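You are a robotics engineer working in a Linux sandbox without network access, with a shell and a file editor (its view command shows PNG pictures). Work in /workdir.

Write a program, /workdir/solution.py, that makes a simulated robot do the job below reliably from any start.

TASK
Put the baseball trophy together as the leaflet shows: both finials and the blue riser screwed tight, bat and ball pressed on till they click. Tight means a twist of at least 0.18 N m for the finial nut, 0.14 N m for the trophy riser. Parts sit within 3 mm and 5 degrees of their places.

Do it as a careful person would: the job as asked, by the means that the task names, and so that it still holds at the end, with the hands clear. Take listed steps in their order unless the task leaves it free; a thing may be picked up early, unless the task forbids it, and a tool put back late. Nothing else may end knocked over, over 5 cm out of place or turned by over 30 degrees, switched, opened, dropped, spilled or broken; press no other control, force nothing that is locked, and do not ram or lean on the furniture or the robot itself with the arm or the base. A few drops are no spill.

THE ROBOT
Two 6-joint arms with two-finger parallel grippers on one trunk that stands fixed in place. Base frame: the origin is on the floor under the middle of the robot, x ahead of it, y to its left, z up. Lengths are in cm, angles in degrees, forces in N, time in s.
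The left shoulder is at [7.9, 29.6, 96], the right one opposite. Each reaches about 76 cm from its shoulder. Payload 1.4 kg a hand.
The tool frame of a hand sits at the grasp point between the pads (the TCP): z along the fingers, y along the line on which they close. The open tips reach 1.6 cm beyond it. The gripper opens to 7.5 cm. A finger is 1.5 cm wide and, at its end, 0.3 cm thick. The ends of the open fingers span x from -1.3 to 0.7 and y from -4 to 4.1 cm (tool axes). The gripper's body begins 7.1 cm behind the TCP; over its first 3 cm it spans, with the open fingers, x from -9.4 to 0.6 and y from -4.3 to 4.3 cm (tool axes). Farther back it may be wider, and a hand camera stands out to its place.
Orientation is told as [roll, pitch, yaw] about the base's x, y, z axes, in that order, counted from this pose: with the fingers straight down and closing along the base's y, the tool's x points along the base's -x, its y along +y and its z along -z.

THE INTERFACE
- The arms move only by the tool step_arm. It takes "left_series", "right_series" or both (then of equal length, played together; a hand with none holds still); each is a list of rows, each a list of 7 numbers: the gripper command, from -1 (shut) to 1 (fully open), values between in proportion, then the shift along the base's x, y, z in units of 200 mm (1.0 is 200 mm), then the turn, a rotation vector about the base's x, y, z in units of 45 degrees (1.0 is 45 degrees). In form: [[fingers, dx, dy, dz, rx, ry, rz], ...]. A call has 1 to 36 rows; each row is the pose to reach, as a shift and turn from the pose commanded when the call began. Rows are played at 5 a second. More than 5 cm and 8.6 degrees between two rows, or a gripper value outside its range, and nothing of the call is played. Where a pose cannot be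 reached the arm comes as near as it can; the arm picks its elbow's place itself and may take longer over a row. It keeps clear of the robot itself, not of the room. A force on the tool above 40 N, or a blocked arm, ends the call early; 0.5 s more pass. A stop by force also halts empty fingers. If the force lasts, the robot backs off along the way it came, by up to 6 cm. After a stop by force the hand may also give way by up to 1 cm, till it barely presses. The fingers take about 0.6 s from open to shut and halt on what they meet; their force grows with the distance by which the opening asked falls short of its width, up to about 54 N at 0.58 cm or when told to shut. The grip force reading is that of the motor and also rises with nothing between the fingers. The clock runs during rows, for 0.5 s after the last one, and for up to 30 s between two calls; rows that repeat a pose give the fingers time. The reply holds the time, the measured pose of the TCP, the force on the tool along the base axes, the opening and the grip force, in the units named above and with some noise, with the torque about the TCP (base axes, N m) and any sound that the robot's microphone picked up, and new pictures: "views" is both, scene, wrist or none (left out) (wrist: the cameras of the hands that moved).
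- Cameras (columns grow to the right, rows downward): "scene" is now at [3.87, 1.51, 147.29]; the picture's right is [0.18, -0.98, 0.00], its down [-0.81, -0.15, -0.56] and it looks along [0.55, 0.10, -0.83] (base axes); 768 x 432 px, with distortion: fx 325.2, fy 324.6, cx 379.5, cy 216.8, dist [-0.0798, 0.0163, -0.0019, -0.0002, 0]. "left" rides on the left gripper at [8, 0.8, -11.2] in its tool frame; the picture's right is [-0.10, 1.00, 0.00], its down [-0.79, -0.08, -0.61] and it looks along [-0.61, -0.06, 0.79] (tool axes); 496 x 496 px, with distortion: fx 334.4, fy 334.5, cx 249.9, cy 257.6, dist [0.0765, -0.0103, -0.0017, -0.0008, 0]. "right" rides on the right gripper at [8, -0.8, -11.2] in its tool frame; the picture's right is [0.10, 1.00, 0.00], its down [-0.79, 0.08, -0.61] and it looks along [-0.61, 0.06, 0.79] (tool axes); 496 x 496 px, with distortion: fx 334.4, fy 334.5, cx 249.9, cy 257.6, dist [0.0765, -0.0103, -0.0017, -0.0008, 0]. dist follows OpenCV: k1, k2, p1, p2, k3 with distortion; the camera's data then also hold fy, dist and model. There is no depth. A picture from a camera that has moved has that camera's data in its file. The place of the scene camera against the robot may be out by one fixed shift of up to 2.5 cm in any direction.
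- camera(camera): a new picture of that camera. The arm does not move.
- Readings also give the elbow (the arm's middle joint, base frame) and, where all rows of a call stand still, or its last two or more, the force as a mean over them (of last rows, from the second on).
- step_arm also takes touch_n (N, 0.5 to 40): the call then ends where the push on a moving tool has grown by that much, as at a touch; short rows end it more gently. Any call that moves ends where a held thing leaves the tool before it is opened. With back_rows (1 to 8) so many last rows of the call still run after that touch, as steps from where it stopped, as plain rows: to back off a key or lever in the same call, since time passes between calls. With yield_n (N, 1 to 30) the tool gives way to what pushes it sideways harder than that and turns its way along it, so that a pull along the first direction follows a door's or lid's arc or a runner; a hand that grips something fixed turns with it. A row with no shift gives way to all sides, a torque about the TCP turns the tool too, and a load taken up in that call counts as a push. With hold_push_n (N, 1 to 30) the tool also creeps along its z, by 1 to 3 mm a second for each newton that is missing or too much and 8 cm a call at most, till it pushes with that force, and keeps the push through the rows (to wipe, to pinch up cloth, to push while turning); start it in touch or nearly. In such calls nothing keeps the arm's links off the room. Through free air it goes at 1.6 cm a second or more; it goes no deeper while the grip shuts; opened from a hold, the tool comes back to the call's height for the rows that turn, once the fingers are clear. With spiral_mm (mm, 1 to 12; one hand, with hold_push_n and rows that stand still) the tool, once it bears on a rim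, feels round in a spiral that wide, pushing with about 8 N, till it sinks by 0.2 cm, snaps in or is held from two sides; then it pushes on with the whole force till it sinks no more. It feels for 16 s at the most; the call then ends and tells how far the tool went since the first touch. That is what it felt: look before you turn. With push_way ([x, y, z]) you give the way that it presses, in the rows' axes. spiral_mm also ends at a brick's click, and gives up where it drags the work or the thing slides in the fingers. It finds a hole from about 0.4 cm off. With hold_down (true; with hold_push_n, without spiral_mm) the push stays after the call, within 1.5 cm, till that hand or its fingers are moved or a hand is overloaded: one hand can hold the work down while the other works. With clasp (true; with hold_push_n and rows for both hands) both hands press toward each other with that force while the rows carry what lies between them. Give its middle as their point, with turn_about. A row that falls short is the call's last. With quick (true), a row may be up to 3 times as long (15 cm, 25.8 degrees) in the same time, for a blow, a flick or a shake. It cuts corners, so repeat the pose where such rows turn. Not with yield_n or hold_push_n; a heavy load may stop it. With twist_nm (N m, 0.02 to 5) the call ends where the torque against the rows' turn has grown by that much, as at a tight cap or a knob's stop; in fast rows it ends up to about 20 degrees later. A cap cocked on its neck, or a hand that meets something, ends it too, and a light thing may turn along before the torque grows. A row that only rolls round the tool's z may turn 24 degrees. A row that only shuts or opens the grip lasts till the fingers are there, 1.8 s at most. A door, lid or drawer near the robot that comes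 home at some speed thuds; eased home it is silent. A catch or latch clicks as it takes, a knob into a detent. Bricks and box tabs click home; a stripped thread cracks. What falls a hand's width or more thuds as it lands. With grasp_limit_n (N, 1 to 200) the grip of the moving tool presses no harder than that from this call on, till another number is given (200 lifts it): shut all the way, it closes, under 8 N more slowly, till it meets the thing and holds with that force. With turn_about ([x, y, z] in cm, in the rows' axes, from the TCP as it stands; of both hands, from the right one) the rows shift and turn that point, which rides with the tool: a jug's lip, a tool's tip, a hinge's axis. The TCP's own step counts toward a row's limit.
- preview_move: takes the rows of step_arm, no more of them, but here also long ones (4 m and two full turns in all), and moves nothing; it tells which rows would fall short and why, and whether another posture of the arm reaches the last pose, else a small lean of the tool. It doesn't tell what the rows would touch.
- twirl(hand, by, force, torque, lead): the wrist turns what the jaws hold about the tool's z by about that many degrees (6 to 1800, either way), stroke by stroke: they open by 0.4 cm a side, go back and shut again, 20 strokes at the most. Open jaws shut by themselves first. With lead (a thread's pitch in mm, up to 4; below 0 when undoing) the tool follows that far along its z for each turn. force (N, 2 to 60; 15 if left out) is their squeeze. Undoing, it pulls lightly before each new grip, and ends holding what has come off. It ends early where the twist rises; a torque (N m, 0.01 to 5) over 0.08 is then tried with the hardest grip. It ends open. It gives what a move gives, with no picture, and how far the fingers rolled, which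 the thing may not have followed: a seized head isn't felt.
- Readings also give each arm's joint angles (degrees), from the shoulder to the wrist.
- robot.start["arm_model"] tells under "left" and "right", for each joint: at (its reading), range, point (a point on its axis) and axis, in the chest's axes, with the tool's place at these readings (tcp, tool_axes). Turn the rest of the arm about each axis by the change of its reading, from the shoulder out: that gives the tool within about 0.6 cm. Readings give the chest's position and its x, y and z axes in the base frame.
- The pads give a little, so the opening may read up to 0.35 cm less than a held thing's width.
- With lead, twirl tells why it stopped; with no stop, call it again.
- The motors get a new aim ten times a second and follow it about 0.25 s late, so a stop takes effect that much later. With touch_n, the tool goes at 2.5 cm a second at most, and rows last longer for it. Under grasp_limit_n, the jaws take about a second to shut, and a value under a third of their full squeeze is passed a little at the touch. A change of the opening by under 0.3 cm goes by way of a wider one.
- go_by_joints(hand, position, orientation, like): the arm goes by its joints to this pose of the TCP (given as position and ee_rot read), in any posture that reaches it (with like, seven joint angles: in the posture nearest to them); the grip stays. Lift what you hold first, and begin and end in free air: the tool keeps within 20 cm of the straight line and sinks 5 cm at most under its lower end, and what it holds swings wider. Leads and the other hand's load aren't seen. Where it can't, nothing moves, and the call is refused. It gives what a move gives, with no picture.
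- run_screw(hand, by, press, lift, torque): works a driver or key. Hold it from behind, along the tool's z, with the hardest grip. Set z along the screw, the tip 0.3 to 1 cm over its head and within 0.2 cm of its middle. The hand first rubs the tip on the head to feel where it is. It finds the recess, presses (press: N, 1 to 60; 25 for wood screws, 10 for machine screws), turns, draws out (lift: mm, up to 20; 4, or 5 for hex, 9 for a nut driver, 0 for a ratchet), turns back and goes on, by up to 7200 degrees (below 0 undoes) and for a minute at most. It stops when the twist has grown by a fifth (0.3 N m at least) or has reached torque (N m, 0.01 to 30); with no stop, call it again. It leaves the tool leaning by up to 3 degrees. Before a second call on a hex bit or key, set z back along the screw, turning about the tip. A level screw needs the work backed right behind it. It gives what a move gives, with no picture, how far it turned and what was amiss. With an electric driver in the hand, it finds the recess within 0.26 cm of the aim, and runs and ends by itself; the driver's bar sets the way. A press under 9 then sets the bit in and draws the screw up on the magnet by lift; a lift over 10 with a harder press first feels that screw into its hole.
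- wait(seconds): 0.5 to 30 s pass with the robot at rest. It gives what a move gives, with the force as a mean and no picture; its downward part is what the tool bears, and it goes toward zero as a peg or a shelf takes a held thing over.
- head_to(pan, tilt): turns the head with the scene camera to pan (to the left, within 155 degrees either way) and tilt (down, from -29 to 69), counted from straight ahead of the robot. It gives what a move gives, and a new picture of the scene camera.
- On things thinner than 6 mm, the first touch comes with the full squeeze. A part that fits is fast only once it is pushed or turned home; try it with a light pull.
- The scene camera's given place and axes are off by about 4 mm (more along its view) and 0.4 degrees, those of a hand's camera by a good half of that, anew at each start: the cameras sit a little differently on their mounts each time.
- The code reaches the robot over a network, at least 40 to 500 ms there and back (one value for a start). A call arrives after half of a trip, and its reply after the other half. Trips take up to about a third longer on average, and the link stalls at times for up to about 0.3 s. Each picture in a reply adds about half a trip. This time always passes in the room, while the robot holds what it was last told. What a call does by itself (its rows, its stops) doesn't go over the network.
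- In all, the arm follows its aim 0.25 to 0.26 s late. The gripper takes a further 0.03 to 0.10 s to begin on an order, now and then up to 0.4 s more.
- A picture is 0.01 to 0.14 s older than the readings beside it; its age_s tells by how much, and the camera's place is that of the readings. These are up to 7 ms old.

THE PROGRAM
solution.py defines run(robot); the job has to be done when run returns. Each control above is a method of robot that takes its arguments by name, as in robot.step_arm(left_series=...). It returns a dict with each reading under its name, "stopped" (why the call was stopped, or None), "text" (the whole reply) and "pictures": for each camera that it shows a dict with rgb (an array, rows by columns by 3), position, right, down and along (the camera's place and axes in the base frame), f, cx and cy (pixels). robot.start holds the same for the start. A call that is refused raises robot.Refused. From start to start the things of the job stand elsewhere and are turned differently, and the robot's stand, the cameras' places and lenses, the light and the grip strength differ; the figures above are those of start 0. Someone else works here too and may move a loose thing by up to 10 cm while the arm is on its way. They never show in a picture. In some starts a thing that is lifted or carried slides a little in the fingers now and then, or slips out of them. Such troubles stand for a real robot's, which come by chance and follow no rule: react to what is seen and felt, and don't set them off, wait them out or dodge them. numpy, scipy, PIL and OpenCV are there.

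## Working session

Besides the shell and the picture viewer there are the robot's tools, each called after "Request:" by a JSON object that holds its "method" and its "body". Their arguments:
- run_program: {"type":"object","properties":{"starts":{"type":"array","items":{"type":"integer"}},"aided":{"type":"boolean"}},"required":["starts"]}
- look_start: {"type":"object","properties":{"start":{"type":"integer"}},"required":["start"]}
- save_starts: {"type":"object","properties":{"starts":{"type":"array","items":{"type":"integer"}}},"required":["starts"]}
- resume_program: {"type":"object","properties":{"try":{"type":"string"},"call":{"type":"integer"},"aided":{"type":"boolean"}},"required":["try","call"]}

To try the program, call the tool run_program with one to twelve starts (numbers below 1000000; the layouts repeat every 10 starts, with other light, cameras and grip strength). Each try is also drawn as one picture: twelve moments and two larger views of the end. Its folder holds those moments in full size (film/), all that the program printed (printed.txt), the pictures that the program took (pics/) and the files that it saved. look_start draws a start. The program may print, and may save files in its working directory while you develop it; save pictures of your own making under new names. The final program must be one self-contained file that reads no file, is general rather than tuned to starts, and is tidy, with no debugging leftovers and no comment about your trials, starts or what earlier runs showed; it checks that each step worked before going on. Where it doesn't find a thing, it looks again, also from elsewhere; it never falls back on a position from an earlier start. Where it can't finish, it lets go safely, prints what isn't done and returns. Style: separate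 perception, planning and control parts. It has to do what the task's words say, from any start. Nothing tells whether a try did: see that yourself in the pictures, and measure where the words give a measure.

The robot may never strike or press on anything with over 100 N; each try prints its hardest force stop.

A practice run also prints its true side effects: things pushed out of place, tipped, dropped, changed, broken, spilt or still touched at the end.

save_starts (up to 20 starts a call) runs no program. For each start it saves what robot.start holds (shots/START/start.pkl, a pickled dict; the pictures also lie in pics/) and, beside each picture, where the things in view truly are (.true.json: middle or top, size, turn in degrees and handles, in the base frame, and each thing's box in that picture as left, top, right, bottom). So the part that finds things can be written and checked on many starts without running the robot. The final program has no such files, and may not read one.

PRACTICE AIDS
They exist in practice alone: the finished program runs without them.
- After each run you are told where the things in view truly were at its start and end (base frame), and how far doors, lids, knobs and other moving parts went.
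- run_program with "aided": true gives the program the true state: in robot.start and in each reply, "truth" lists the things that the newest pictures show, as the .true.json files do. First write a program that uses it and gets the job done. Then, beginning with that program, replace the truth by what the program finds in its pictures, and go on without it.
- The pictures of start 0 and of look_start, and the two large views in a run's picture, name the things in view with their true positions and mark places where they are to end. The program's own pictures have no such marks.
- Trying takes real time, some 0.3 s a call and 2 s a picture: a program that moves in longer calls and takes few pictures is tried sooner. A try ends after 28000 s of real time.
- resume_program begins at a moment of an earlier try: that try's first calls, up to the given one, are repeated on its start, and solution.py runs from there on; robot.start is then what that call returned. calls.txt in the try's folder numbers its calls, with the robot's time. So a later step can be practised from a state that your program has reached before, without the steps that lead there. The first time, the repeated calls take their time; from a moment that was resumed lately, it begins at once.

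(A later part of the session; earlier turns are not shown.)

Request:
{"method": "run_program", "body": {"starts": [40,41,42,43,44,45,46,47,48,49], "aided": true}}

```text
start 40: the program ran to its end; ended at 1363 s after 543 calls; force stops 0; side effects: none; picture: runs/024_start40/film.png
truly, at the start (base frame, cm): trophy base middle [59.4, 12.3, 81.0], turned -102.0 degrees; trophy column middle [45.0, 34.1, 78.0], turned -166.0 degrees; trophy column middle [51.3, 22.0, 78.0], turned 153.0 degrees; marble slab middle [68.0, 34.7, 75.3], turned -88.0 degrees; little bat middle [46.3, 0.9, 77.6], turned 12.0 degrees; finial nut middle [40.2, -5.2, 75.7], turned -127.0 degrees; finial nut middle [45.5, -15.2, 75.7], turned -163.0 degrees; trophy riser middle [70.1, -11.5, 76.2], turned -113.0 degrees; trophy ball middle [41.6, 7.9, 76.9], turned 23.0 degrees
truly, at the end (base frame, cm): trophy base middle [44.3, 23.1, 81.0], turned -88.0 degrees; trophy column middle [44.1, 28.9, 81.2], turned -180.0 degrees; trophy column middle [44.5, 17.3, 81.2], turned 164.0 degrees; marble slab middle [44.4, 23.1, 86.5], turned -88.0 degrees; little bat middle [44.3, 23.1, 80.8], turned 44.0 degrees; finial nut middle [44.1, 28.9, 88.3], turned -97.0 degrees; finial nut middle [44.6, 17.3, 88.3], turned -147.0 degrees; trophy riser middle [44.4, 23.1, 88.8], turned -57.0 degrees; trophy ball middle [44.4, 23.1, 93.1], turned 71.0 degrees
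truly, parts that move: brown carton right bottom flap turns from 90 (shut) to 0 (open) degrees: -0 at the start, -0 to -0 on the way, -0 at the end; brown carton right wall turns from 90 (shut) to 0 (open) degrees: 2 at the start, 2 to 2 on the way, 2 at the end; brown carton back bottom flap turns from 90 (shut) to 0 (open) degrees: 0 at the start, 0 to 0 on the way, 0 at the end
the bat is on, 0.01 cm from home by the camera
the column is on, 0.02 cm from home by the camera
the column is on, 0.00 cm from home by the camera
the slab is not where it was seen
the slab is not where it was seen
no slab can be found
the slab is on, 0.00 cm from home by the camera
the finial is on, 0.00 cm from home by the camera
the finial is on, 0.07 cm from home by the camera
the riser is on, 0.01 cm from home by the camera
the ball is on, 0.23 cm from home by the camera
the trophy is put together

start 41: the program ran to its end; ended at 536 s after 206 calls; force stops 0; side effects: none; picture: runs/024_start41/film.png
truly, at the start (base frame, cm): trophy base middle [39.2, -11.9, 81.0], turned -135.0 degrees; trophy column middle [46.2, 0.4, 78.0], turned 140.0 degrees; trophy column middle [47.2, 18.9, 78.0], turned 130.0 degrees; marble slab middle [60.0, 13.9, 75.3], turned 43.0 degrees; little bat middle [32.4, 4.5, 77.6], turned -156.0 degrees; finial nut middle [49.4, -16.1, 75.7], turned 46.0 degrees; finial nut middle [55.8, -22.5, 75.7], turned -157.0 degrees; trophy riser middle [40.8, 8.8, 76.2], turned -168.0 degrees; trophy ball middle [61.1, -32.6, 76.9], turned 73.0 degrees; brown carton right bottom flap middle [44.7, 63.5, 74.4], turned to -0.0 degrees (shut 90.0, open 0.0); red tape gun middle [56.8, 40.1, 76.9], turned 7.0 degrees; brown carton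 back bottom flap middle [44.5, 67.0, 75.1], turned to 0.0 degrees (shut 90.0, open 0.0); brown carton right wall middle [53.7, 62.9, 74.4], turned to 2.0 degrees (shut 90.0, open 0.0); brown carton back wall middle [53.9, 66.5, 75.1], turned to 178.0 degrees (shut 90.0, open 0.0)
truly, at the end (base frame, cm): trophy base middle [41.3, -26.8, 81.0], turned -148.0 degrees; trophy column middle [46.2, -23.7, 81.2], turned 96.0 degrees; trophy column middle [36.3, -29.8, 81.2], turned 66.0 degrees; marble slab middle [60.0, 13.9, 75.3], turned 43.0 degrees; little bat middle [41.3, -26.8, 80.8], turned 100.0 degrees; finial nut middle [55.5, -12.7, 75.7], turned 47.0 degrees; finial nut middle [55.8, -22.5, 75.7], turned -157.0 degrees; trophy riser middle [40.8, 8.8, 76.2], turned -168.0 degrees; trophy ball middle [61.1, -32.6, 76.9], turned 73.0 degrees; brown carton right bottom flap middle [44.7, 63.5, 74.4], turned to -0.0 degrees (shut 90.0, open 0.0); brown carton back bottom flap middle [44.5, 67.0, 75.1], turned to 0.0 degrees (shut 90.0, open 0.0); brown carton right wall middle [53.7, 62.9, 74.4], turned to 2.0 degrees (shut 90.0, open 0.0); leaflet middle [80.0, -7.1, 87.3], turned -88.0 degrees; brown carton back wall middle [53.9, 66.5, 75.1], turned to 178.0 degrees (shut 90.0, open 0.0); brown carton front bottom flap middle [45.4, 82.0, 74.2], turned to 0.0 degrees (shut 90.0, open 0.0)
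truly, parts that move: brown carton right bottom flap turns from 90 (shut) to 0 (open) degrees: -0 at the start, -0 to -0 on the way, -0 at the end; brown carton back bottom flap turns from 90 (shut) to 0 (open) degrees: 0 at the start, 0 to 0 on the way, 0 at the end; brown carton right wall turns from 90 (shut) to 0 (open) degrees: 2 at the start, 2 to 2 on the way, 2 at the end; brown carton back wall turns from 90 (shut) to 0 (open) degrees: 178 at the start, 178 to 178 on the way, 178 at the end; brown carton front bottom flap turns from 90 (shut) to 0 (open) degrees: 0 at the start, 0 to 0 on the way, 0 at the end
the finial is not where it was seen
the bat is on, 0.00 cm from home by the camera
the column is on, 0.02 cm from home by the camera
the column is on, 0.03 cm from home by the camera
the slab is not where it was seen
the slab is not where it was seen
no slab can be found
the slab is not where it was seen
the fingers shut to 0.0 cm instead of holding the slab
the slab is not where it was seen
harness stop: troubles

start 42: the program ran to its end; ended at 1303 s after 548 calls; force stops 0; side effects: none; picture: runs/024_start42/film.png
truly, at the start (base frame, cm): trophy base middle [46.8, 16.6, 81.0], turned 131.0 degrees; trophy column middle [52.5, -5.7, 78.0], turned 10.0 degrees; trophy column middle [44.6, 38.5, 78.0], turned -49.0 degrees; marble slab middle [61.8, 25.1, 75.3], turned -147.0 degrees; little bat middle [47.6, 32.1, 77.6], turned 96.0 degrees; finial nut middle [63.0, -12.3, 75.7], turned -106.0 degrees; finial nut middle [47.2, 0.1, 75.7], turned -60.0 degrees; trophy riser middle [39.5, -16.0, 76.2], turned -20.0 degrees; trophy ball middle [51.1, -16.3, 76.9], turned -98.0 degrees
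truly, at the end (base frame, cm): trophy base middle [40.6, -32.0, 81.0], turned 116.0 degrees; trophy column middle [43.2, -37.2, 81.2], turned -26.0 degrees; trophy column middle [38.0, -26.8, 81.2], turned -125.0 degrees; marble slab middle [40.5, -32.0, 86.5], turned -64.0 degrees; little bat middle [40.6, -32.0, 80.8], turned 38.0 degrees; finial nut middle [38.1, -26.8, 88.3], turned -129.0 degrees; finial nut middle [43.2, -37.2, 88.3], turned -36.0 degrees; trophy riser middle [40.5, -32.0, 88.8], turned -5.0 degrees; trophy ball middle [50.0, -45.6, 76.9], turned -137.0 degrees
truly, parts that move: brown carton right bottom flap turns from 90 (shut) to 0 (open) degrees: -0 at the start, -0 to -0 on the way, -0 at the end; brown carton right wall turns from 90 (shut) to 0 (open) degrees: 2 at the start, 2 to 2 on the way, 2 at the end
the base can't be brought within reach
the bat is on, 0.05 cm from home by the camera
the column is on, 0.01 cm from home by the camera
the column is on, 0.00 cm from home by the camera
the slab slipped out of the fingers
the slab is on, 0.03 cm from home by the camera
the finial is on, 0.01 cm from home by the camera
the finial is on, 0.01 cm from home by the camera
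the riser is on, 0.00 cm from home by the camera
the ball can't be taken hold of
the ball can't be taken hold of
the ball can't be taken hold of
the ball can't be taken hold of
the ball can't be taken hold of
harness stop: troubles

start 43: the program ran to its end; ended at 1354 s after 518 calls; force stops 0; side effects: none; picture: runs/024_start43/film.png
truly, at the start (base frame, cm): trophy base middle [44.9, 1.7, 81.0], turned -133.0 degrees; trophy column middle [33.2, 1.9, 78.0], turned 74.0 degrees; trophy column middle [50.0, 15.5, 78.0], turned 94.0 degrees; marble slab middle [65.5, 25.9, 75.3], turned -133.0 degrees; little bat middle [48.3, -14.5, 77.6], turned -71.0 degrees; finial nut middle [43.8, -11.5, 75.7], turned -23.0 degrees; finial nut middle [50.9, -19.7, 75.7], turned -153.0 degrees; trophy riser middle [34.4, -15.0, 76.2], turned -138.0 degrees; trophy ball middle [58.2, -22.7, 76.9], turned -81.0 degrees; red tape gun middle [56.8, 47.2, 76.9], turned 7.0 degrees; brown carton right bottom flap middle [44.7, 70.5, 74.4], turned to -0.0 degrees (shut 90.0, open 0.0); brown carton back bottom flap middle [44.5, 74.1, 75.1], turned to 0.0 degrees (shut 90.0, open 0.0); brown carton right wall middle [53.7, 70.0, 74.4], turned to 2.0 degrees (shut 90.0, open 0.0); brown carton back wall middle [53.9, 73.5, 75.1], turned to 178.0 degrees (shut 90.0, open 0.0)
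truly, at the end (base frame, cm): trophy base middle [39.0, -18.7, 81.0], turned -130.0 degrees; trophy column middle [42.6, -14.2, 81.2], turned 34.0 degrees; trophy column middle [35.3, -23.1, 81.2], turned 49.0 degrees; marble slab middle [38.9, -18.6, 86.5], turned 50.0 degrees; little bat middle [39.0, -18.7, 80.8], turned -56.0 degrees; finial nut middle [42.7, -14.2, 88.3], turned -25.0 degrees; finial nut middle [35.3, -23.1, 88.3], turned 132.0 degrees; trophy riser middle [38.9, -18.6, 88.8], turned 172.0 degrees; trophy ball middle [38.9, -18.6, 93.1], turned -105.0 degrees; brown carton right bottom flap middle [44.7, 70.5, 74.4], turned to -0.0 degrees (shut 90.0, open 0.0); brown carton back bottom flap middle [44.5, 74.1, 75.1], turned to 0.0 degrees (shut 90.0, open 0.0); red tape gun middle [56.8, 47.2, 76.9], turned 7.0 degrees
truly, parts that move: brown carton right bottom flap turns from 90 (shut) to 0 (open) degrees: -0 at the start, -0 to -0 on the way, -0 at the end; brown carton back bottom flap turns from 90 (shut) to 0 (open) degrees: 0 at the start, 0 to 0 on the way, 0 at the end; brown carton right wall turns from 90 (shut) to 0 (open) degrees: 2 at the start, 2 to 2 on the way, 2 at the end; brown carton back wall turns from 90 (shut) to 0 (open) degrees: 178 at the start, 178 to 178 on the way, 178 at the end; brown carton right top flap turns from 90 (shut) to 0 (open) degrees: -0 at the start, -0 to -0 on the way, -0 at the end
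the bat is on, 0.03 cm from home by the camera
the column is on, 0.03 cm from home by the camera
the column is on, 0.05 cm from home by the camera
the slab is on, 0.00 cm from home by the camera
the finial is on, 0.00 cm from home by the camera
the finial is on, 0.08 cm from home by the camera
the riser is on, 0.00 cm from home by the camera
the ball is on, 0.31 cm from home by the camera
the trophy is put together

start 44: the program ran to its end; ended at 1682 s after 680 calls; force stops 1, the hardest at 40 N; side effects: none; picture: runs/024_start44/film.png
truly, at the start (base frame, cm): trophy base middle [53.7, -1.7, 81.0], turned -135.0 degrees; trophy column middle [50.0, 13.7, 78.0], turned -172.0 degrees; trophy column middle [57.1, 14.7, 78.0], turned 78.0 degrees; marble slab middle [74.6, 1.8, 75.3], turned -7.0 degrees; little bat middle [42.3, 13.9, 77.6], turned -167.0 degrees; finial nut middle [37.1, 6.1, 75.7], turned 67.0 degrees; finial nut middle [32.2, -0.8, 75.7], turned -121.0 degrees; trophy riser middle [41.3, -32.9, 76.2], turned -83.0 degrees; trophy ball middle [41.2, -24.6, 76.9], turned 138.0 degrees; leaflet middle [70.8, -24.5, 87.3], turned -138.0 degrees
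truly, at the end (base frame, cm): trophy base middle [33.8, -13.0, 81.0], turned 116.0 degrees; trophy column middle [36.3, -18.2, 81.2], turned 50.0 degrees; trophy column middle [31.3, -7.7, 81.2], turned -84.0 degrees; marble slab middle [33.8, -12.9, 86.5], turned -64.0 degrees; little bat middle [33.8, -13.0, 80.8], turned 9.0 degrees; finial nut middle [36.3, -18.3, 88.3], turned -134.0 degrees; finial nut middle [31.2, -7.8, 88.3], turned 159.0 degrees; trophy riser middle [33.8, -12.9, 88.8], turned 153.0 degrees; trophy ball middle [20.7, -36.5, 76.4], turned 33.0 degrees
the bat is on, 0.03 cm from home by the camera
the column is on, 0.03 cm from home by the camera
the column is on, 0.01 cm from home by the camera
the fingers shut to 0.0 cm instead of holding the slab
the slab is on, 0.00 cm from home by the camera
the finial is on, 0.02 cm from home by the camera
the finial is on, 0.00 cm from home by the camera
the riser is on, 0.00 cm from home by the camera
the trophy is not where it was
the riser is not on its seat
the riser is not where it was seen
the riser is not where it was seen
the fingers shut to 6.67 cm instead of holding the ball
the riser can't be taken hold of
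harness stop: troubles

start 45: the program ran to its end; ended at 1646 s after 672 calls; force stops 0; side effects: none; picture: runs/024_start45/film.png
truly, at the start (base frame, cm): trophy base middle [37.2, -7.6, 81.0], turned -136.0 degrees; trophy column middle [34.2, 4.1, 78.0], turned -110.0 degrees; trophy column middle [50.0, 2.2, 78.0], turned -32.0 degrees; marble slab middle [60.3, 19.0, 75.3], turned 67.0 degrees; little bat middle [44.5, 4.8, 77.6], turned 21.0 degrees; finial nut middle [44.8, -18.3, 75.7], turned 73.0 degrees; finial nut middle [30.3, -22.6, 75.7], turned 17.0 degrees; trophy riser middle [34.0, -37.7, 76.2], turned 45.0 degrees; trophy ball middle [46.2, -28.9, 76.9], turned -175.0 degrees; red tape gun middle [53.3, 43.7, 76.9], turned 7.0 degrees; brown carton right bottom flap middle [41.2, 67.0, 74.4], turned to -0.0 degrees (shut 90.0, open 0.0); brown carton back bottom flap middle [41.0, 70.5, 75.1], turned to 0.0 degrees (shut 90.0, open 0.0); brown carton right wall middle [50.2, 66.5, 74.4], turned to 2.0 degrees (shut 90.0, open 0.0); brown carton back wall middle [50.4, 70.0, 75.1], turned to 178.0 degrees (shut 90.0, open 0.0)
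truly, at the end (base frame, cm): trophy base middle [35.9, -13.0, 81.0], turned 90.0 degrees; trophy column middle [35.8, -18.7, 81.2], turned 72.0 degrees; trophy column middle [35.9, -7.1, 81.2], turned 178.0 degrees; marble slab middle [36.0, -12.9, 86.5], turned 90.0 degrees; little bat middle [35.9, -13.0, 80.8], turned -69.0 degrees; finial nut middle [35.9, -7.2, 88.3], turned -113.0 degrees; finial nut middle [35.9, -18.8, 88.3], turned -176.0 degrees; trophy riser middle [36.0, -12.9, 88.8], turned -90.0 degrees; trophy ball middle [49.8, -35.1, 76.9], turned -155.0 degrees; brown carton right bottom flap middle [41.2, 67.0, 74.4], turned to -0.0 degrees (shut 90.0, open 0.0); brown carton back bottom flap middle [41.0, 70.5, 75.1], turned to 0.0 degrees (shut 90.0, open 0.0); brown carton right wall middle [50.2, 66.5, 74.4], turned to 2.0 degrees (shut 90.0, open 0.0); brown carton back wall middle [50.4, 70.0, 75.1], turned to 178.0 degrees (shut 90.0, open 0.0); red tape gun middle [53.3, 43.7, 76.9], turned 7.0 degrees
truly, parts that move: brown carton right bottom flap turns from 90 (shut) to 0 (open) degrees: -0 at the start, -0 to -0 on the way, -0 at the end; brown carton back bottom flap turns from 90 (shut) to 0 (open) degrees: 0 at the start, 0 to 0 on the way, 0 at the end; brown carton right wall turns from 90 (shut) to 0 (open) degrees: 2 at the start, 2 to 2 on the way, 2 at the end; brown carton back wall turns from 90 (shut) to 0 (open) degrees: 178 at the start, 178 to 178 on the way, 178 at the end
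the bat is on, 0.05 cm from home by the camera
the column is on, 0.04 cm from home by the camera
the column is on, 0.07 cm from home by the camera
the slab is not where it was seen
the slab is on, 0.02 cm from home by the camera
the finial is on, 0.08 cm from home by the camera
the finial is not where it was seen
the finial is on, 0.00 cm from home by the camera
the riser is on, 0.00 cm from home by the camera
the trophy is not where it was
the riser is not on its seat
the riser is not where it was seen
harness stop: time

start 46: the program ran to its end; ended at 473 s after 176 calls; force stops 0; side effects: none; picture: runs/024_start46/film.png
truly, at the start (base frame, cm): trophy base middle [52.8, 15.0, 81.0], turned -104.0 degrees; trophy column middle [37.6, 7.5, 78.0], turned -30.0 degrees; trophy column middle [44.2, 44.7, 78.0], turned -42.0 degrees; marble slab middle [37.5, 30.7, 75.3], turned 95.0 degrees; little bat middle [42.1, 1.0, 77.6], turned -45.0 degrees; finial nut middle [49.0, -16.0, 75.7], turned 122.0 degrees; finial nut middle [35.0, 13.9, 75.7], turned 81.0 degrees; trophy riser middle [42.6, -7.4, 76.2], turned 150.0 degrees; trophy ball middle [54.9, -19.9, 76.9], turned -46.0 degrees
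truly, at the end (base frame, cm): trophy base middle [40.7, 27.2, 81.0], turned -98.0 degrees; trophy column middle [41.4, 32.9, 81.2], turned 7.0 degrees; trophy column middle [36.1, 65.8, 78.0], turned 31.0 degrees; marble slab middle [57.1, 40.3, 75.3], turned 100.0 degrees; little bat middle [40.7, 27.2, 80.8], turned -9.0 degrees; finial nut middle [49.0, -16.0, 75.7], turned 122.0 degrees; finial nut middle [35.0, 13.9, 75.7], turned 81.0 degrees; trophy riser middle [42.6, -7.4, 76.2], turned 150.0 degrees; trophy ball middle [54.9, -19.9, 76.9], turned -46.0 degrees; red tape gun middle [56.8, 61.4, 76.9], turned 7.0 degrees
truly, parts that move: brown carton right top flap turns from 90 (shut) to 0 (open) degrees: -0 at the start, -0 to -0 on the way, -0 at the end; brown carton right wall turns from 90 (shut) to 0 (open) degrees: 2 at the start, 2 to 2 on the way, 2 at the end; brown carton right bottom flap turns from 90 (shut) to 0 (open) degrees: -0 at the start, -0 to -0 on the way, -0 at the end; brown carton back wall turns from 90 (shut) to 0 (open) degrees: 178 at the start, 178 to 178 on the way, 178 at the end; brown carton back bottom flap turns from 90 (shut) to 0 (open) degrees: 0 at the start, 0 to 0 on the way, 0 at the end; brown carton back top flap turns from 90 (shut) to 0 (open) degrees: 0 at the start, 0 to 0 on the way, 0 at the end
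the slab is not where it was seen
the slab slipped out of the fingers
the slab slipped out of the fingers
the bat is on, 0.05 cm from home by the camera
the column is on, 0.04 cm from home by the camera
the column can't be taken hold of
the column can't be taken hold of
the column is not where it was seen
the column can't be taken hold of
harness stop: troubles

start 47: the program ran to its end; ended at 1455 s after 545 calls; force stops 0; side effects: none; picture: runs/024_start47/film.png
truly, at the start (base frame, cm): trophy base middle [58.9, 4.4, 81.0], turned -99.0 degrees; trophy column middle [40.4, 24.7, 78.0], turned 17.0 degrees; trophy column middle [49.2, 23.0, 78.0], turned 37.0 degrees; marble slab middle [59.3, 25.7, 75.3], turned 128.0 degrees; little bat middle [40.5, -4.0, 77.6], turned 16.0 degrees; finial nut middle [55.5, -17.8, 75.7], turned 155.0 degrees; finial nut middle [45.6, -7.4, 75.7], turned 118.0 degrees; trophy riser middle [44.8, 8.6, 76.2], turned -177.0 degrees; trophy ball middle [66.2, -28.5, 76.9], turned 44.0 degrees
truly, at the end (base frame, cm): trophy base middle [43.6, 21.3, 81.0], turned -90.0 degrees; trophy column middle [43.5, 15.5, 81.2], turned -32.0 degrees; trophy column middle [43.6, 27.1, 81.2], turned 87.0 degrees; marble slab middle [43.6, 21.4, 86.5], turned 88.0 degrees; little bat middle [43.6, 21.3, 80.8], turned 61.0 degrees; finial nut middle [43.6, 15.5, 88.3], turned 172.0 degrees; finial nut middle [43.7, 27.1, 88.3], turned 145.0 degrees; trophy riser middle [43.6, 21.4, 88.8], turned -152.0 degrees; trophy ball middle [43.6, 21.4, 93.1], turned 108.0 degrees
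truly, parts that move: brown carton right bottom flap turns from 90 (shut) to 0 (open) degrees: -0 at the start, -0 to -0 on the way, -0 at the end; brown carton right wall turns from 90 (shut) to 0 (open) degrees: 2 at the start, 2 to 2 on the way, 2 at the end; brown carton back bottom flap turns from 90 (shut) to 0 (open) degrees: 0 at the start, 0 to 0 on the way, 0 at the end; brown carton back wall turns from 90 (shut) to 0 (open) degrees: 178 at the start, 178 to 178 on the way, 178 at the end; brown carton right top flap turns from 90 (shut) to 0 (open) degrees: -0 at the start, -0 to -0 on the way, -0 at the end; brown carton back top flap turns from 90 (shut) to 0 (open) degrees: 0 at the start, 0 to 0 on the way, 0 at the end
the bat is on, 0.03 cm from home by the camera
the column is on, 0.00 cm from home by the camera
the column is on, 0.01 cm from home by the camera
the slab is on, 0.00 cm from home by the camera
the finial is on, 0.00 cm from home by the camera
the finial is on, 0.04 cm from home by the camera
the riser is on, 0.00 cm from home by the camera
the ball is not where it was seen
the ball is on, 0.30 cm from home by the camera
the trophy is put together

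start 48: the program ran to its end; ended at 1444 s after 636 calls; force stops 1, the hardest at 40 N; side effects: none; picture: runs/024_start48/film.png
truly, at the start (base frame, cm): trophy base middle [55.8, 13.1, 81.0], turned -104.0 degrees; trophy column middle [57.6, 30.5, 78.0], turned 20.0 degrees; trophy column middle [52.7, 35.7, 78.0], turned 6.0 degrees; marble slab middle [71.9, 38.5, 75.3], turned -102.0 degrees; little bat middle [42.7, 16.9, 77.6], turned 98.0 degrees; finial nut middle [59.7, -8.0, 75.7], turned 1.0 degrees; finial nut middle [58.2, -22.6, 75.7], turned 144.0 degrees; trophy riser middle [49.6, -1.5, 76.2], turned 28.0 degrees; trophy ball middle [48.3, -20.7, 76.9], turned 30.0 degrees
truly, at the end (base frame, cm): trophy base middle [44.7, 19.7, 81.0], turned 167.0 degrees; trophy column middle [50.4, 18.4, 81.2], turned -69.0 degrees; trophy column middle [39.1, 21.1, 81.2], turned -114.0 degrees; marble slab middle [44.6, 19.8, 86.5], turned 166.0 degrees; little bat middle [44.7, 19.7, 80.8], turned 5.0 degrees; finial nut middle [50.4, 18.3, 88.3], turned -113.0 degrees; finial nut middle [39.1, 21.0, 88.3], turned 71.0 degrees; trophy riser middle [44.6, 19.8, 88.8], turned -45.0 degrees; trophy ball middle [48.3, -20.7, 76.9], turned 30.0 degrees
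truly, parts that move: brown carton right bottom flap turns from 90 (shut) to 0 (open) degrees: -0 at the start, -0 to -0 on the way, -0 at the end; brown carton right wall turns from 90 (shut) to 0 (open) degrees: 2 at the start, 2 to 2 on the way, 2 at the end; brown carton back bottom flap turns from 90 (shut) to 0 (open) degrees: 0 at the start, 0 to 0 on the way, 0 at the end; brown carton right top flap turns from 90 (shut) to 0 (open) degrees: -0 at the start, -0 to -0 on the way, -0 at the end; brown carton back wall turns from 90 (shut) to 0 (open) degrees: 178 at the start, 178 to 178 on the way, 178 at the end
the bat is on, 0.00 cm from home by the camera
the column is on, 0.01 cm from home by the camera
the column is on, 0.00 cm from home by the camera
the slab is not where it was seen
the slab is on, 0.00 cm from home by the camera
the finial is on, 0.00 cm from home by the camera
the finial is on, 0.06 cm from home by the camera
the riser is on, 0.00 cm from home by the camera
the trophy is not where it was
the riser is not on its seat
the riser is not where it was seen
the riser is not where it was seen
the riser is not where it was seen
the riser is not where it was seen
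harness stop: troubles

start 49: the program ran to its end; ended at 1564 s after 635 calls; force stops 0; side effects: none; picture: runs/024_start49/film.png
truly, at the start (base frame, cm): trophy base middle [62.2, 9.1, 81.0], turned -101.0 degrees; trophy column middle [43.0, 7.8, 78.0], turned -172.0 degrees; trophy column middle [41.7, 26.2, 78.0], turned 154.0 degrees; marble slab middle [54.5, 24.5, 75.3], turned 63.0 degrees; little bat middle [42.2, 18.1, 77.6], turned -123.0 degrees; finial nut middle [52.1, -6.0, 75.7], turned 35.0 degrees; finial nut middle [43.7, -20.6, 75.7], turned -83.0 degrees; trophy riser middle [55.5, -10.3, 76.2], turned 18.0 degrees; trophy ball middle [50.3, -25.8, 76.9], turned 139.0 degrees
truly, at the end (base frame, cm): trophy base middle [44.4, 26.1, 81.0], turned -160.0 degrees; trophy column middle [39.0, 24.2, 81.2], turned 140.0 degrees; trophy column middle [49.8, 28.1, 81.2], turned 89.0 degrees; marble slab middle [44.4, 26.0, 86.5], turned 20.0 degrees; little bat middle [44.4, 26.1, 80.8], turned 179.0 degrees; finial nut middle [49.8, 28.0, 88.3], turned -23.0 degrees; finial nut middle [38.9, 24.1, 88.3], turned -141.0 degrees; trophy riser middle [44.4, 26.0, 88.8], turned -34.0 degrees; trophy ball middle [50.3, -25.8, 76.9], turned 139.0 degrees; red tape gun middle [63.9, 54.3, 76.9], turned 7.0 degrees
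truly, parts that move: brown carton right wall turns from 90 (shut) to 0 (open) degrees: 2 at the start, 2 to 2 on the way, 2 at the end; brown carton right bottom flap turns from 90 (shut) to 0 (open) degrees: -0 at the start, -0 to -0 on the way, -0 at the end; brown carton back bottom flap turns from 90 (shut) to 0 (open) degrees: 0 at the start, 0 to 0 on the way, 0 at the end; brown carton back wall turns from 90 (shut) to 0 (open) degrees: 178 at the start, 178 to 178 on the way, 178 at the end; brown carton back top flap turns from 90 (shut) to 0 (open) degrees: 0 at the start, 0 to 0 on the way, 0 at the end; brown carton right top flap turns from 90 (shut) to 0 (open) degrees: -0 at the start, -0 to -0 on the way, -0 at the end
the base can't be brought within reach
the bat is on, 0.02 cm from home by the camera
the column is on, 0.02 cm from home by the camera
the column is on, 0.00 cm from home by the camera
the slab is on, 0.00 cm from home by the camera
the finial is on, 0.05 cm from home by the camera
the finial is not where it was seen
the finial is on, 0.02 cm from home by the camera
the riser is on, 0.00 cm from home by the camera
the trophy is not where it was
the riser is not on its seat
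the riser is not where it was seen
the riser is not where it was seen
the riser can't be taken hold of
harness stop: troubles
```

```bash
cd /workdir && for s in 44 45 48 49; do echo == $s; grep -h "STRIP\|TROUBLE" runs/024_start$s/trace.txt | cut -c1-260 | head -12; done; for s in 40 41 42 43 44 45 46 47 48 49; do tail -1 runs/024_start$s/trace.txt; done
```

```text
== 44
 170  422.0 TROUBLE the fingers shut to 0.0 cm instead of holding the slab
 512 1209.3 STRIP riser False [0.08 0.07 0.06 0.33 0.62 0.82 0.86 0.88 0.94 0.92 0.95 0.94 0.87 0.93 0.9  0.98 1.02 1.04 1.02 0.93 1.02 1.02 1.03 1.1  1.09]
 541 1247.1 STRIP riser False [0.06 0.01 0.05 0.45 0.65 0.81 0.91 0.93 0.88 0.91 0.91 0.95 1.01 0.94 1.03 0.96 0.9  0.95 0.94 0.91 1.01 1.   0.98 0.95 1.01]
 570 1284.0 STRIP riser False [0.02 0.04 0.05 0.34 0.58 0.8  0.89 0.94 0.89 0.94 0.91 0.93 0.85 1.01 0.95 0.97 0.99 0.97 1.02 0.99 0.96 1.06 1.04 1.07 1.13]
 599 1320.9 STRIP riser False [0.06 0.03 0.05 0.4  0.57 0.8  0.89 1.01 0.98 0.97 0.99 0.95 0.9  0.92 0.97 0.96 0.95 0.96 1.02 1.03 1.03 0.9  1.05 1.   1.12]
 604 1329.1 TROUBLE the trophy is not where it was
 609 1348.1 TROUBLE the riser is not on its seat
 626 1435.9 TROUBLE the riser is not where it was seen
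 643 1521.5 TROUBLE the riser is not where it was seen
 669 1622.9 TROUBLE the fingers shut to 6.67 cm instead of holding the ball
 678 1674.2 TROUBLE the riser can't be taken hold of
 680 1682.2 TROUBLE the riser can't be taken hold of
== 45
 125  307.2 TROUBLE the slab is not where it was seen
 271  676.1 TROUBLE the finial is not where it was seen
 490 1166.5 STRIP riser False [0.04 0.03 0.07 0.3  0.3  0.41 0.68 0.87 0.97 0.95 0.78 0.95 1.03 0.95 0.94 0.95 1.   1.03 0.94 0.9  0.97 0.84 1.04 0.9  0.97]
 519 1204.7 STRIP riser False [0.06 0.05 0.09 0.46 0.63 0.81 0.98 0.99 1.03 0.99 1.04 0.92 0.9  1.03 0.96 1.   0.98 0.98 0.96 0.98 0.94 0.93 0.98 1.02 1.05]
 548 1243.6 STRIP riser False [0.08 0.09 0.05 0.39 0.54 0.83 0.98 0.99 0.99 1.06 1.06 1.02 0.89 0.98 0.9  0.96 1.02 0.96 0.9  0.96 0.92 0.93 1.14 1.06 1.08]
 577 1281.9 STRIP riser False [0.06 0.04 0.03 0.3  0.59 0.76 0.82 0.8  0.85 0.86 0.92 0.92 0.97 0.98 0.91 0.94 0.94 0.88 0.94 0.95 0.97 0.95 0.93 1.04 1.03]
 582 1290.4 TROUBLE the trophy is not where it was
 587 1310.6 TROUBLE the riser is not on its seat
 636 1506.2 TROUBLE the riser is not where it was seen
== 48
 125  273.5 TROUBLE the slab is not where it was seen
 509 1133.2 STRIP riser False [0.04 0.03 0.06 0.26 0.63 0.88 0.9  0.97 0.94 1.01 0.93 1.03 0.97 1.03 1.02 1.02 0.99 0.97 0.97 0.84 0.87 0.9  0.98 0.83 1.01]
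 538 1170.2 STRIP riser False [0.05 0.03 0.06 0.23 0.51 0.77 0.94 0.86 0.77 0.91 0.96 1.02 1.07 1.03 1.06 1.   1.04 1.02 0.99 1.   1.06 1.11 1.07 1.16 1.15]
 567 1207.5 STRIP riser False [0.05 0.02 0.07 0.41 0.6  0.65 0.93 0.95 0.87 0.87 0.83 1.02 1.04 1.04 0.98 1.02 0.95 0.98 1.03 1.   1.   1.01 0.98 1.03 1.05]
 596 1244.8 STRIP riser False [0.06 0.06 0.03 0.29 0.63 0.64 0.72 0.8  0.87 0.97 0.91 0.88 0.87 1.01 0.89 0.9  0.91 0.94 0.96 1.   0.94 0.93 0.91 0.99 1.05]
 601 1253.0 TROUBLE the trophy is not where it was
 606 1272.7 TROUBLE the riser is not on its seat
 611 1302.5 TROUBLE the riser is not where it was seen
 618 1333.6 TROUBLE the riser is not where it was seen
 624 1372.5 TROUBLE the riser is not where it was seen
 628 1397.5 TROUBLE the riser is not where it was seen
 636 1443.8 TROUBLE the riser can't be taken hold of
== 49
  46  117.6 TROUBLE the base can't be brought within reach
 283  692.7 TROUBLE the finial is not where it was seen
 506 1220.8 STRIP riser False [0.06 0.06 0.07 0.28 0.36 0.66 0.92 0.9  0.9  0.87 0.93 0.89 0.76 0.76 0.7  0.76 0.86 0.87 0.95 0.89 0.94 0.96 0.66 0.7  0.89]
 535 1262.8 STRIP riser False [0.05 0.05 0.05 0.24 0.57 0.78 0.87 0.92 0.57 0.74 0.85 0.52 0.81 0.27 0.36 0.4  0.29 0.   0.06 0.06 0.04 0.03 0.06 0.05 0.  ]
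 564 1303.4 STRIP riser False [0.04 0.03 0.04 0.22 0.53 0.69 0.88 0.96 0.92 1.01 0.92 0.97 0.88 0.97 1.04 1.03 1.02 1.01 0.99 0.97 1.08 1.09 0.65 0.8  1.11]
 593 1344.1 STRIP riser False [0.06 0.04 0.03 0.25 0.51 0.62 0.71 0.74 0.87 0.81 0.91 1.04 1.07 1.05 0.94 0.97 0.96 0.81 0.99 0.97 1.06 1.03 0.81 0.98 1.  ]
 598 1352.9 TROUBLE the trophy is not where it was
 603 1373.7 TROUBLE the riser is not on its seat
 612 1426.3 TROUBLE the riser is not where it was seen
 621 1477.5 TROUBLE the riser is not where it was seen
 628 1520.7 TROUBLE the riser can't be taken hold of
 635 1563.7 TROUBLE the riser can't be taken hold of
 543 1363.3 END done 8 real 2396 cpu 102
 206  536.1 END done 3 real 914 cpu 54
 548 1303.4 END done 7 real 2304 cpu 165
 518 1354.1 END done 8 real 2260 cpu 77
 680 1682.2 END done 6 real 2990 cpu 243
 672 1645.5 END done 6 real 3004 cpu 240
 176  472.6 END done 2 real 834 cpu 48
 545 1454.8 END done 8 real 2448 cpu 100
 636 1443.8 END done 6 real 2601 cpu 173
 635 1563.7 END done 6 real 2819 cpu 205
```

```bash
cd /workdir && for s in 40 41 42 43 44 45 46 47 48 49; do echo == $s; grep -h "tighten [TF]" runs/024_start$s/trace.txt | cut -c1-200 | head -8; done | head -70
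```

```text
== 40
 279  723.3   tighten True [0.   0.05 0.05 0.06 0.06 0.28 0.26 0.3  0.35 0.33 0.38 0.04 0.04]
 289  738.6   tighten True [ 0.08  0.07  0.07  0.07  0.06  0.27  0.41  0.44  0.01 -0.01]
 379  983.3   tighten True [0.07 0.03 0.07 0.07 0.04 0.28 0.27 0.31 0.33 0.35 0.33 0.35 0.   0.01]
 389  998.8   tighten True [ 0.06  0.04  0.05  0.05  0.07  0.3   0.37  0.37 -0.03  0.02]
 473 1213.6   tighten True [ 0.06  0.08  0.03  0.02  0.15  0.24  0.28  0.31  0.29  0.04 -0.01]
 483 1229.2   tighten True [0.07 0.04 0.04 0.09 0.13 0.28 0.32 0.33 0.11 0.03]
== 41
== 42
 358  854.0   tighten True [0.1  0.07 0.08 0.08 0.07 0.28 0.35 0.32 0.35 0.4  0.38 0.09 0.  ]
 368  867.2   tighten True [0.05 0.08 0.05 0.09 0.11 0.28 0.41 0.44 0.02 0.03]
 453 1084.9   tighten True [0.06 0.08 0.03 0.05 0.08 0.31 0.34 0.32 0.38 0.04 0.01]
 463 1098.3   tighten True [0.07 0.07 0.09 0.06 0.08 0.29 0.42 0.49 0.05 0.03]
 528 1262.0   tighten True [0.06 0.03 0.04 0.07 0.03 0.28 0.27 0.28 0.32 0.3  0.12 0.  ]
 537 1274.2   tighten True [0.06 0.08 0.01 0.06 0.04 0.31 0.3  0.04 0.02]
== 43
 305  808.8   tighten True [0.04 0.08 0.07 0.03 0.07 0.24 0.27 0.31 0.36 0.33 0.36 0.01 0.  ]
 315  825.0   tighten True [ 0.03  0.01  0.05  0.02  0.08  0.24  0.39  0.38  0.03 -0.04]
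 405 1080.4   tighten True [0.05 0.04 0.08 0.04 0.08 0.29 0.22 0.28 0.29 0.32 0.38 0.36 0.07 0.01]
 415 1096.8   tighten True [ 0.07  0.06  0.05  0.06  0.03  0.26  0.38  0.4   0.03 -0.02]
 480 1268.7   tighten True [0.05 0.07 0.09 0.02 0.07 0.26 0.3  0.28 0.53 0.65 0.1  0.01]
 489 1283.9   tighten True [ 0.03  0.05  0.05  0.03  0.07  0.3   0.54  0.06 -0.02]
== 44
 299  756.5   tighten True [0.02 0.06 0.06 0.04 0.04 0.27 0.36 0.39 0.06 0.04]
 308  769.2   tighten True [ 0.05  0.    0.02  0.06  0.05  0.33  0.39  0.01 -0.04]
 396  988.2   tighten True [0.06 0.05 0.05 0.03 0.08 0.21 0.26 0.24 0.31 0.36 0.4  0.08 0.05]
 405 1000.9   tighten True [0.03 0.   0.05 0.04 0.11 0.34 0.4  0.01 0.  ]
 467 1148.8   tighten True [0.02 0.03 0.07 0.04 0.08 0.32 0.29 0.07 0.03]
 478 1163.5   tighten True [ 0.05  0.05  0.06  0.05  0.06  0.29  0.3   0.29  0.55  0.15 -0.02]
== 45
 253  639.6   tighten True [0.07 0.06 0.06 0.07 0.1  0.27 0.27 0.33 0.35 0.37 0.04 0.04]
 263  653.8   tighten True [0.09 0.07 0.04 0.09 0.12 0.29 0.38 0.45 0.05 0.03]
 369  919.0   tighten True [0.09 0.04 0.06 0.06 0.07 0.22 0.21 0.22 0.23 0.27 0.29 0.3  0.33 0.38 0.38 0.01 0.03]
 379  933.2   tighten True [0.08 0.06 0.04 0.04 0.12 0.3  0.42 0.47 0.03 0.06]
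 446 1099.2   tighten True [0.05 0.03 0.04 0.07 0.15 0.25 0.29 0.3  0.12 0.05]
 456 1113.5   tighten True [0.06 0.07 0.05 0.03 0.2  0.29 0.3  0.31 0.15 0.  ]
== 46
== 47
 282  760.3   tighten True [ 0.05  0.07  0.05  0.03  0.07  0.14  0.16  0.16  0.17  0.24  0.2   0.24  0.23  0.27  0.25  0.32  0.37  0.36  0.03 -0.03]
 292  777.2   tighten True [0.05 0.02 0.09 0.07 0.13 0.22 0.41 0.39 0.01 0.02]
 404 1094.0   tighten True [0.09 0.01 0.09 0.04 0.11 0.21 0.24 0.24 0.26 0.29 0.33 0.36 0.03 0.05]
 414 1110.9   tighten True [0.06 0.05 0.05 0.04 0.07 0.29 0.34 0.4  0.03 0.05]
 484 1295.1   tighten True [0.05 0.08 0.03 0.08 0.06 0.24 0.29 0.29 0.29 0.31 0.31 0.02 0.02]
 494 1311.8   tighten True [0.06 0.04 0.07 0.01 0.08 0.31 0.27 0.54 0.1  0.01]
== 48
 272  617.6   tighten True [ 0.05  0.06  0.02  0.03  0.06  0.2   0.23  0.29  0.31  0.33  0.33 -0.01  0.  ]
 281  630.1   tighten True [0.03 0.05 0.05 0.04 0.07 0.34 0.36 0.01 0.05]
 391  900.7   tighten True [0.05 0.02 0.01 0.09 0.04 0.2  0.24 0.28 0.34 0.29 0.35 0.03 0.  ]
 401  914.5   tighten True [0.04 0.08 0.07 0.06 0.09 0.25 0.4  0.39 0.04 0.01]
 466 1067.2   tighten True [0.05 0.05 0.08 0.08 0.17 0.34 0.28 0.26 0.51 0.7  0.11 0.06]
 475 1079.6   tighten True [0.08 0.08 0.06 0.04 0.08 0.31 0.56 0.09 0.03]
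== 49
 264  652.6   tighten True [0.04 0.03 0.07 0.05 0.1  0.22 0.25 0.29 0.31 0.33 0.31 0.41 0.41 0.02 0.01]
 274  667.5   tighten True [ 0.06  0.05  0.03  0.07  0.11  0.3   0.43  0.45 -0.04  0.02]
 370  932.7   tighten True [0.04 0.02 0.08 0.05 0.06 0.27 0.27 0.27 0.34 0.37 0.03 0.  ]
 380  947.8   tighten True [ 0.02  0.05  0.05  0.06  0.09  0.26  0.36  0.38  0.03 -0.01]
 463 1150.6   tighten True [0.03 0.04 0.07 0.07 0.01 0.23 0.29 0.33 0.3  0.31 0.   0.01]
 472 1163.9   tighten True [ 0.02  0.04  0.04  0.07  0.08  0.31  0.3   0.01 -0.02]
```

View /workdir/runs/024_start43/film.png

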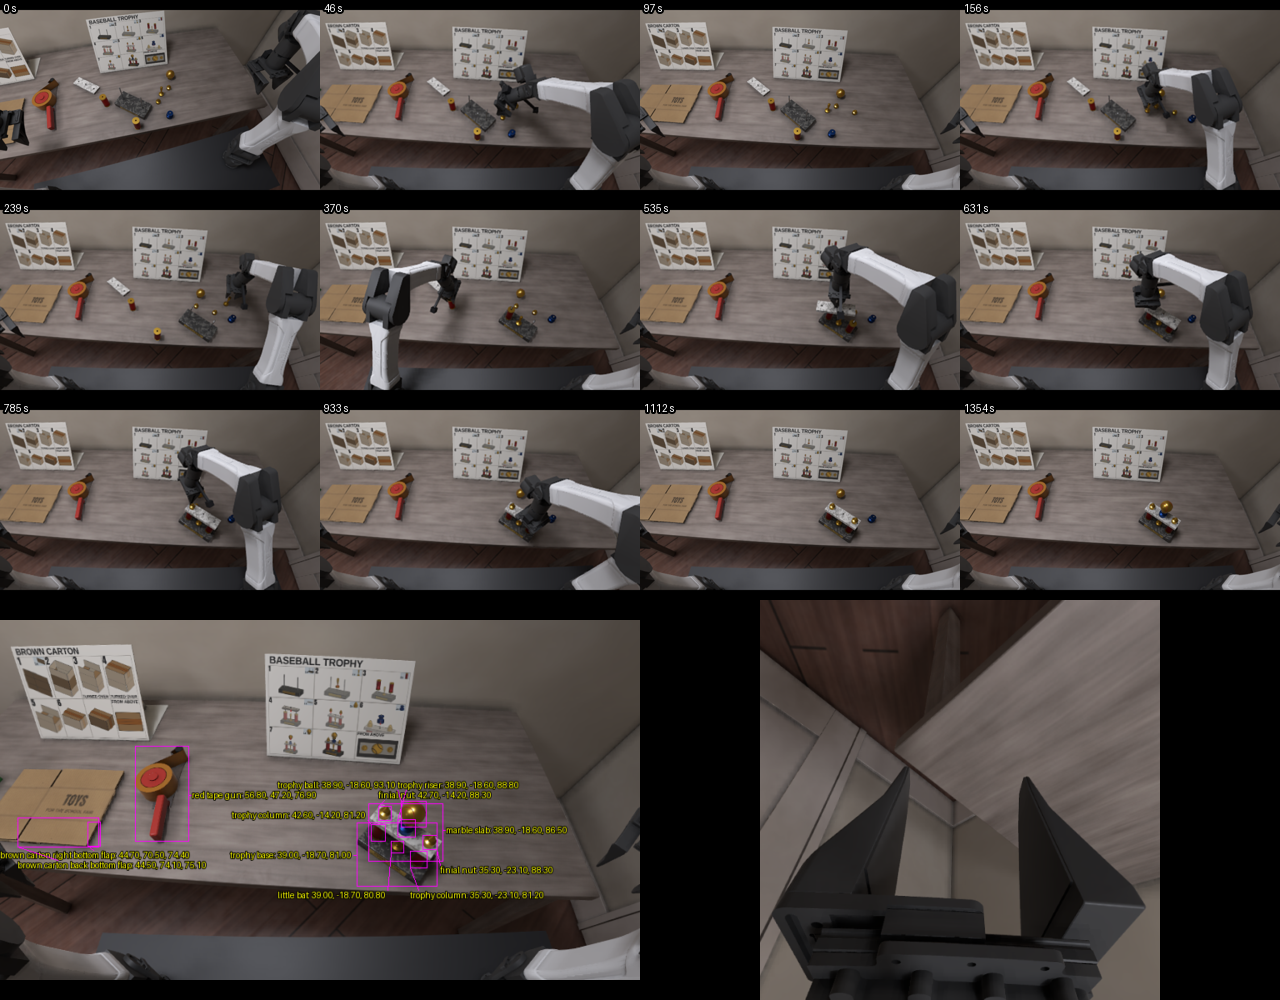

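```bash
cd /workdir && sed -n '/^BASE_HEIGHT\|^ROD_X/,/^FINGER =/p' src/a_geometry.py | head -70; for s in 40 43 47; do sed -n '/MOUNT ball/,$p' runs/024_start$s/trace.txt | grep -v "sight\|grip" | cut -c1-190; done
```

```text
BASE_HEIGHT, ROD_X, ROD_TOP, PEG_HEIGHT = 3.2, 5.8, 13.9, 0.8
COLUMN_HEIGHT, SLAB_HEIGHT, STUD_HEIGHT, RISER_HEIGHT = 8.0, 1.4, 1.2, 3.56
BALL_RADIUS, BALL_MIDDLE = 2.4, 3.4

SHAPES = {
    "base": [Block((18, 8.5, BASE_HEIGHT - 0.2), DARK, foot=0.2, rounding=0.15), peg(BASE_HEIGHT, PEG_HEIGHT),
             *[turned(STEEL, (0.26, BASE_HEIGHT), (0.26, ROD_TOP - 1.5), (0.29, ROD_TOP - 1.45), (0.29, ROD_TOP - 0.15),
                      (0.17, ROD_TOP), at=(x, 0)) for x in (ROD_X, -ROD_X)]],
    "bat": [turned(GOLD, (1.38, 0), (1.4, 1.03), (0.47, 1.27), (0.57, 1.47), (0.31, 1.75), (0.32, 3.2), (0.67, 5.23),
                   (0.7, 6.9), (0.4, 7.22), creases=(2, 9))],
    "column": [Lathe([(0, 0, GOLD), (1.7, 0, GOLD), (1.7, 0.55, GOLD), (1.58, 0.55, RED), (1.58, 7.45, GOLD),
                      (1.7, 7.45, GOLD), (1.7, COLUMN_HEIGHT, GOLD), (0.365, COLUMN_HEIGHT, HOLE),
                      (0, COLUMN_HEIGHT, HOLE)])],
    "slab": [Block((16, 5.2, SLAB_HEIGHT), WHITE, holes=((ROD_X, 0.4), (-ROD_X, 0.4)), rounding=0.02),
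             peg(SLAB_HEIGHT, STUD_HEIGHT)],
    "finial": [turned(GOLD, (1.25, 0), (1.285, 1.61), (0.615, 1.72), (0.88, 2.405), (0.63, 2.94), (0.14, 3.46),
                      faceted=True, creases=(2,))],
    "riser": [turned(BLUE, (1.75, 0), (1.77, 1.49), (1.03, 2.06), (1.0, 2.88), (1.49, 3.48), (1.49, RISER_HEIGHT),
                     faceted=True, creases=(2, 6)),
              peg(RISER_HEIGHT, PEG_HEIGHT)],
    "ball": [turned(GOLD, (1.39, 0), (1.39, 1.4), *[(BALL_RADIUS * np.cos(a), BALL_MIDDLE + BALL_RADIUS * np.sin(a))
                                                    for a in np.radians(np.arange(-54, 90, 9))])],
}

FINGER = np.array([[0.5, 0, 1.6], [-1.1, 0, 1.7], [-2.5, 0, 0], [-5.8, 0, -4.3], [-5.8, 0, -7.1], [0.7, 0, -7.1],
 496 1263.5 MOUNT ball
 499 1270.1   miss [0.1  0.17 3.  ] 1.4 true [-0.   -0.1   3.15] tilt 5
 501 1277.2   miss [ 0.06 -0.03  2.07] 0.1 true [-0.01 -0.2   2.25] tilt 3
 503 1281.0   miss [-0.02 -0.    1.24] 2.7 true [-0.01 -0.2   1.45] tilt 4
 505 1285.0   miss [-0.04 -0.03  2.01] 3.2 true [-0.1  -0.1   2.15] tilt 1
 507 1288.8   miss [ 0.06 -0.01  0.76] 2.8 true [-0.01 -0.2   1.05] tilt 4
 509 1292.8   miss [-0.11  0.07  1.47] 1.1 true [-0.2   0.01  1.65] tilt 2
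 509 1292.8   lined up
 511 1296.7   miss [-0.12  0.05  0.61] 0.4 true [-0.2   0.01  0.85] tilt 2
 513 1299.5   miss [-0.11  0.24  1.91] 0.5 true [-0.24  0.15  2.15] tilt 3
 515 1303.3   miss [ 0.25 -0.07  1.85] 1.7 true [ 0.25 -0.17  1.95] tilt 2
 517 1307.2   miss [-0.03 -0.03  1.17] 2.2 true [-0.05 -0.26  1.45] tilt 4
 519 1311.3   miss [-0.05 -0.01  1.95] 2.9 true [-0.14 -0.06  2.05] tilt 2
 521 1315.1   miss [ 0.03 -0.01  0.77] 3.2 true [-0.05 -0.26  1.05] tilt 5
 523 1319.1   miss [-0.02  0.09  1.54] 1.9 true [-0.04  0.04  1.65] tilt 2
 523 1319.1   lined up
 525 1322.9   miss [0.   0.08 0.61] 0.9 true [-0.1   0.    0.85] tilt 3
 527 1325.8   miss [-0.02  0.23  2.06] 1.4 true [-0.04  0.08  2.25] tilt 3
 529 1329.6   miss [ 0.21 -0.07  1.58] 0.7 true [ 0.15 -0.23  1.65] tilt 3
 531 1333.5   miss [ 0.01 -0.05  1.35] 2.3 true [-0.05 -0.22  1.55] tilt 4
 533 1337.5   miss [-0.07  0.17  1.36] 0.1 true [-0.14  0.08  1.55] tilt 2
 535 1341.6   miss [ 0.01 -0.12  1.57] 2.1 true [-0.05 -0.22  1.65] tilt 2
 535 1341.6   lined up
 537 1345.5   miss [-0.06 -0.09  0.23] 1.6 true [-0.11 -0.2   0.45] tilt 3
 537 1345.5   entered [10.3s]
 538 1347.5    !  heard: snap F [0.8, 0.6, 8.8] M [-0.24, -0.09, 0.08]
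 538 1347.5   pressed True F [0.8, 0.6, 8.8]
 542 1353.1    gap 0.23 [0.84, 0.83] true 0.0 tilt 0
 543 1363.3 END done 8 real 2396 cpu 102
 503 1318.2 MOUNT ball
 506 1326.3   miss [-0.04 -0.22  3.71] 1.8 true [ 0.05 -0.22  3.75] tilt 3
 508 1330.5   miss [0.07 0.04 2.39] 0.3 true [0.22 0.05 2.45] tilt 5
 510 1334.7   miss [-0.08  0.07  1.53] 0.1 true [0.08 0.06 1.45] tilt 4
 510 1334.7   lined up
 512 1339.0   miss [ 0.03 -0.06  0.11] 0.3 true [ 0.21 -0.09  0.15] tilt 4
 512 1339.0   entered
 513 1341.2    !  heard: snap F [-1.6, -1.0, 10.3] M [0.02, -0.24, -0.1]
 513 1341.2   pressed True F [-1.6, -1.0, 10.3]
 517 1347.4    gap 0.31 [0.88, 0.88] true 0.0 tilt 0
 518 1354.1 END done 8 real 2260 cpu 77
 530 1415.6 MOUNT ball
 533 1424.0   miss [-0.46  0.2   3.6 ] 1.0 true [-0.4  -0.1   3.35] tilt 5
 535 1428.0   miss [ 0.45 -0.17  2.58] 0.3 true [ 0.5  -0.5   2.35] tilt 5
 537 1432.2   miss [-0.09 -0.    1.38] 0.6 true [-0.   -0.4   1.15] tilt 6
 537 1432.2   lined up
 539 1436.2   miss [-0.    0.08  0.36] 0.4 true [ 0.1  -0.3   0.15] tilt 5
 539 1436.2   entered
 540 1438.4    !  heard: snap F [2.5, 0.0, 7.6] M [-0.09, -0.24, -0.08]
 540 1438.4   pressed True F [2.5, 0.0, 7.6]
 544 1444.6    gap 0.3 [0.85, 0.85] true 0.0 tilt 0
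 545 1454.8 END done 8 real 2448 cpu 100
```

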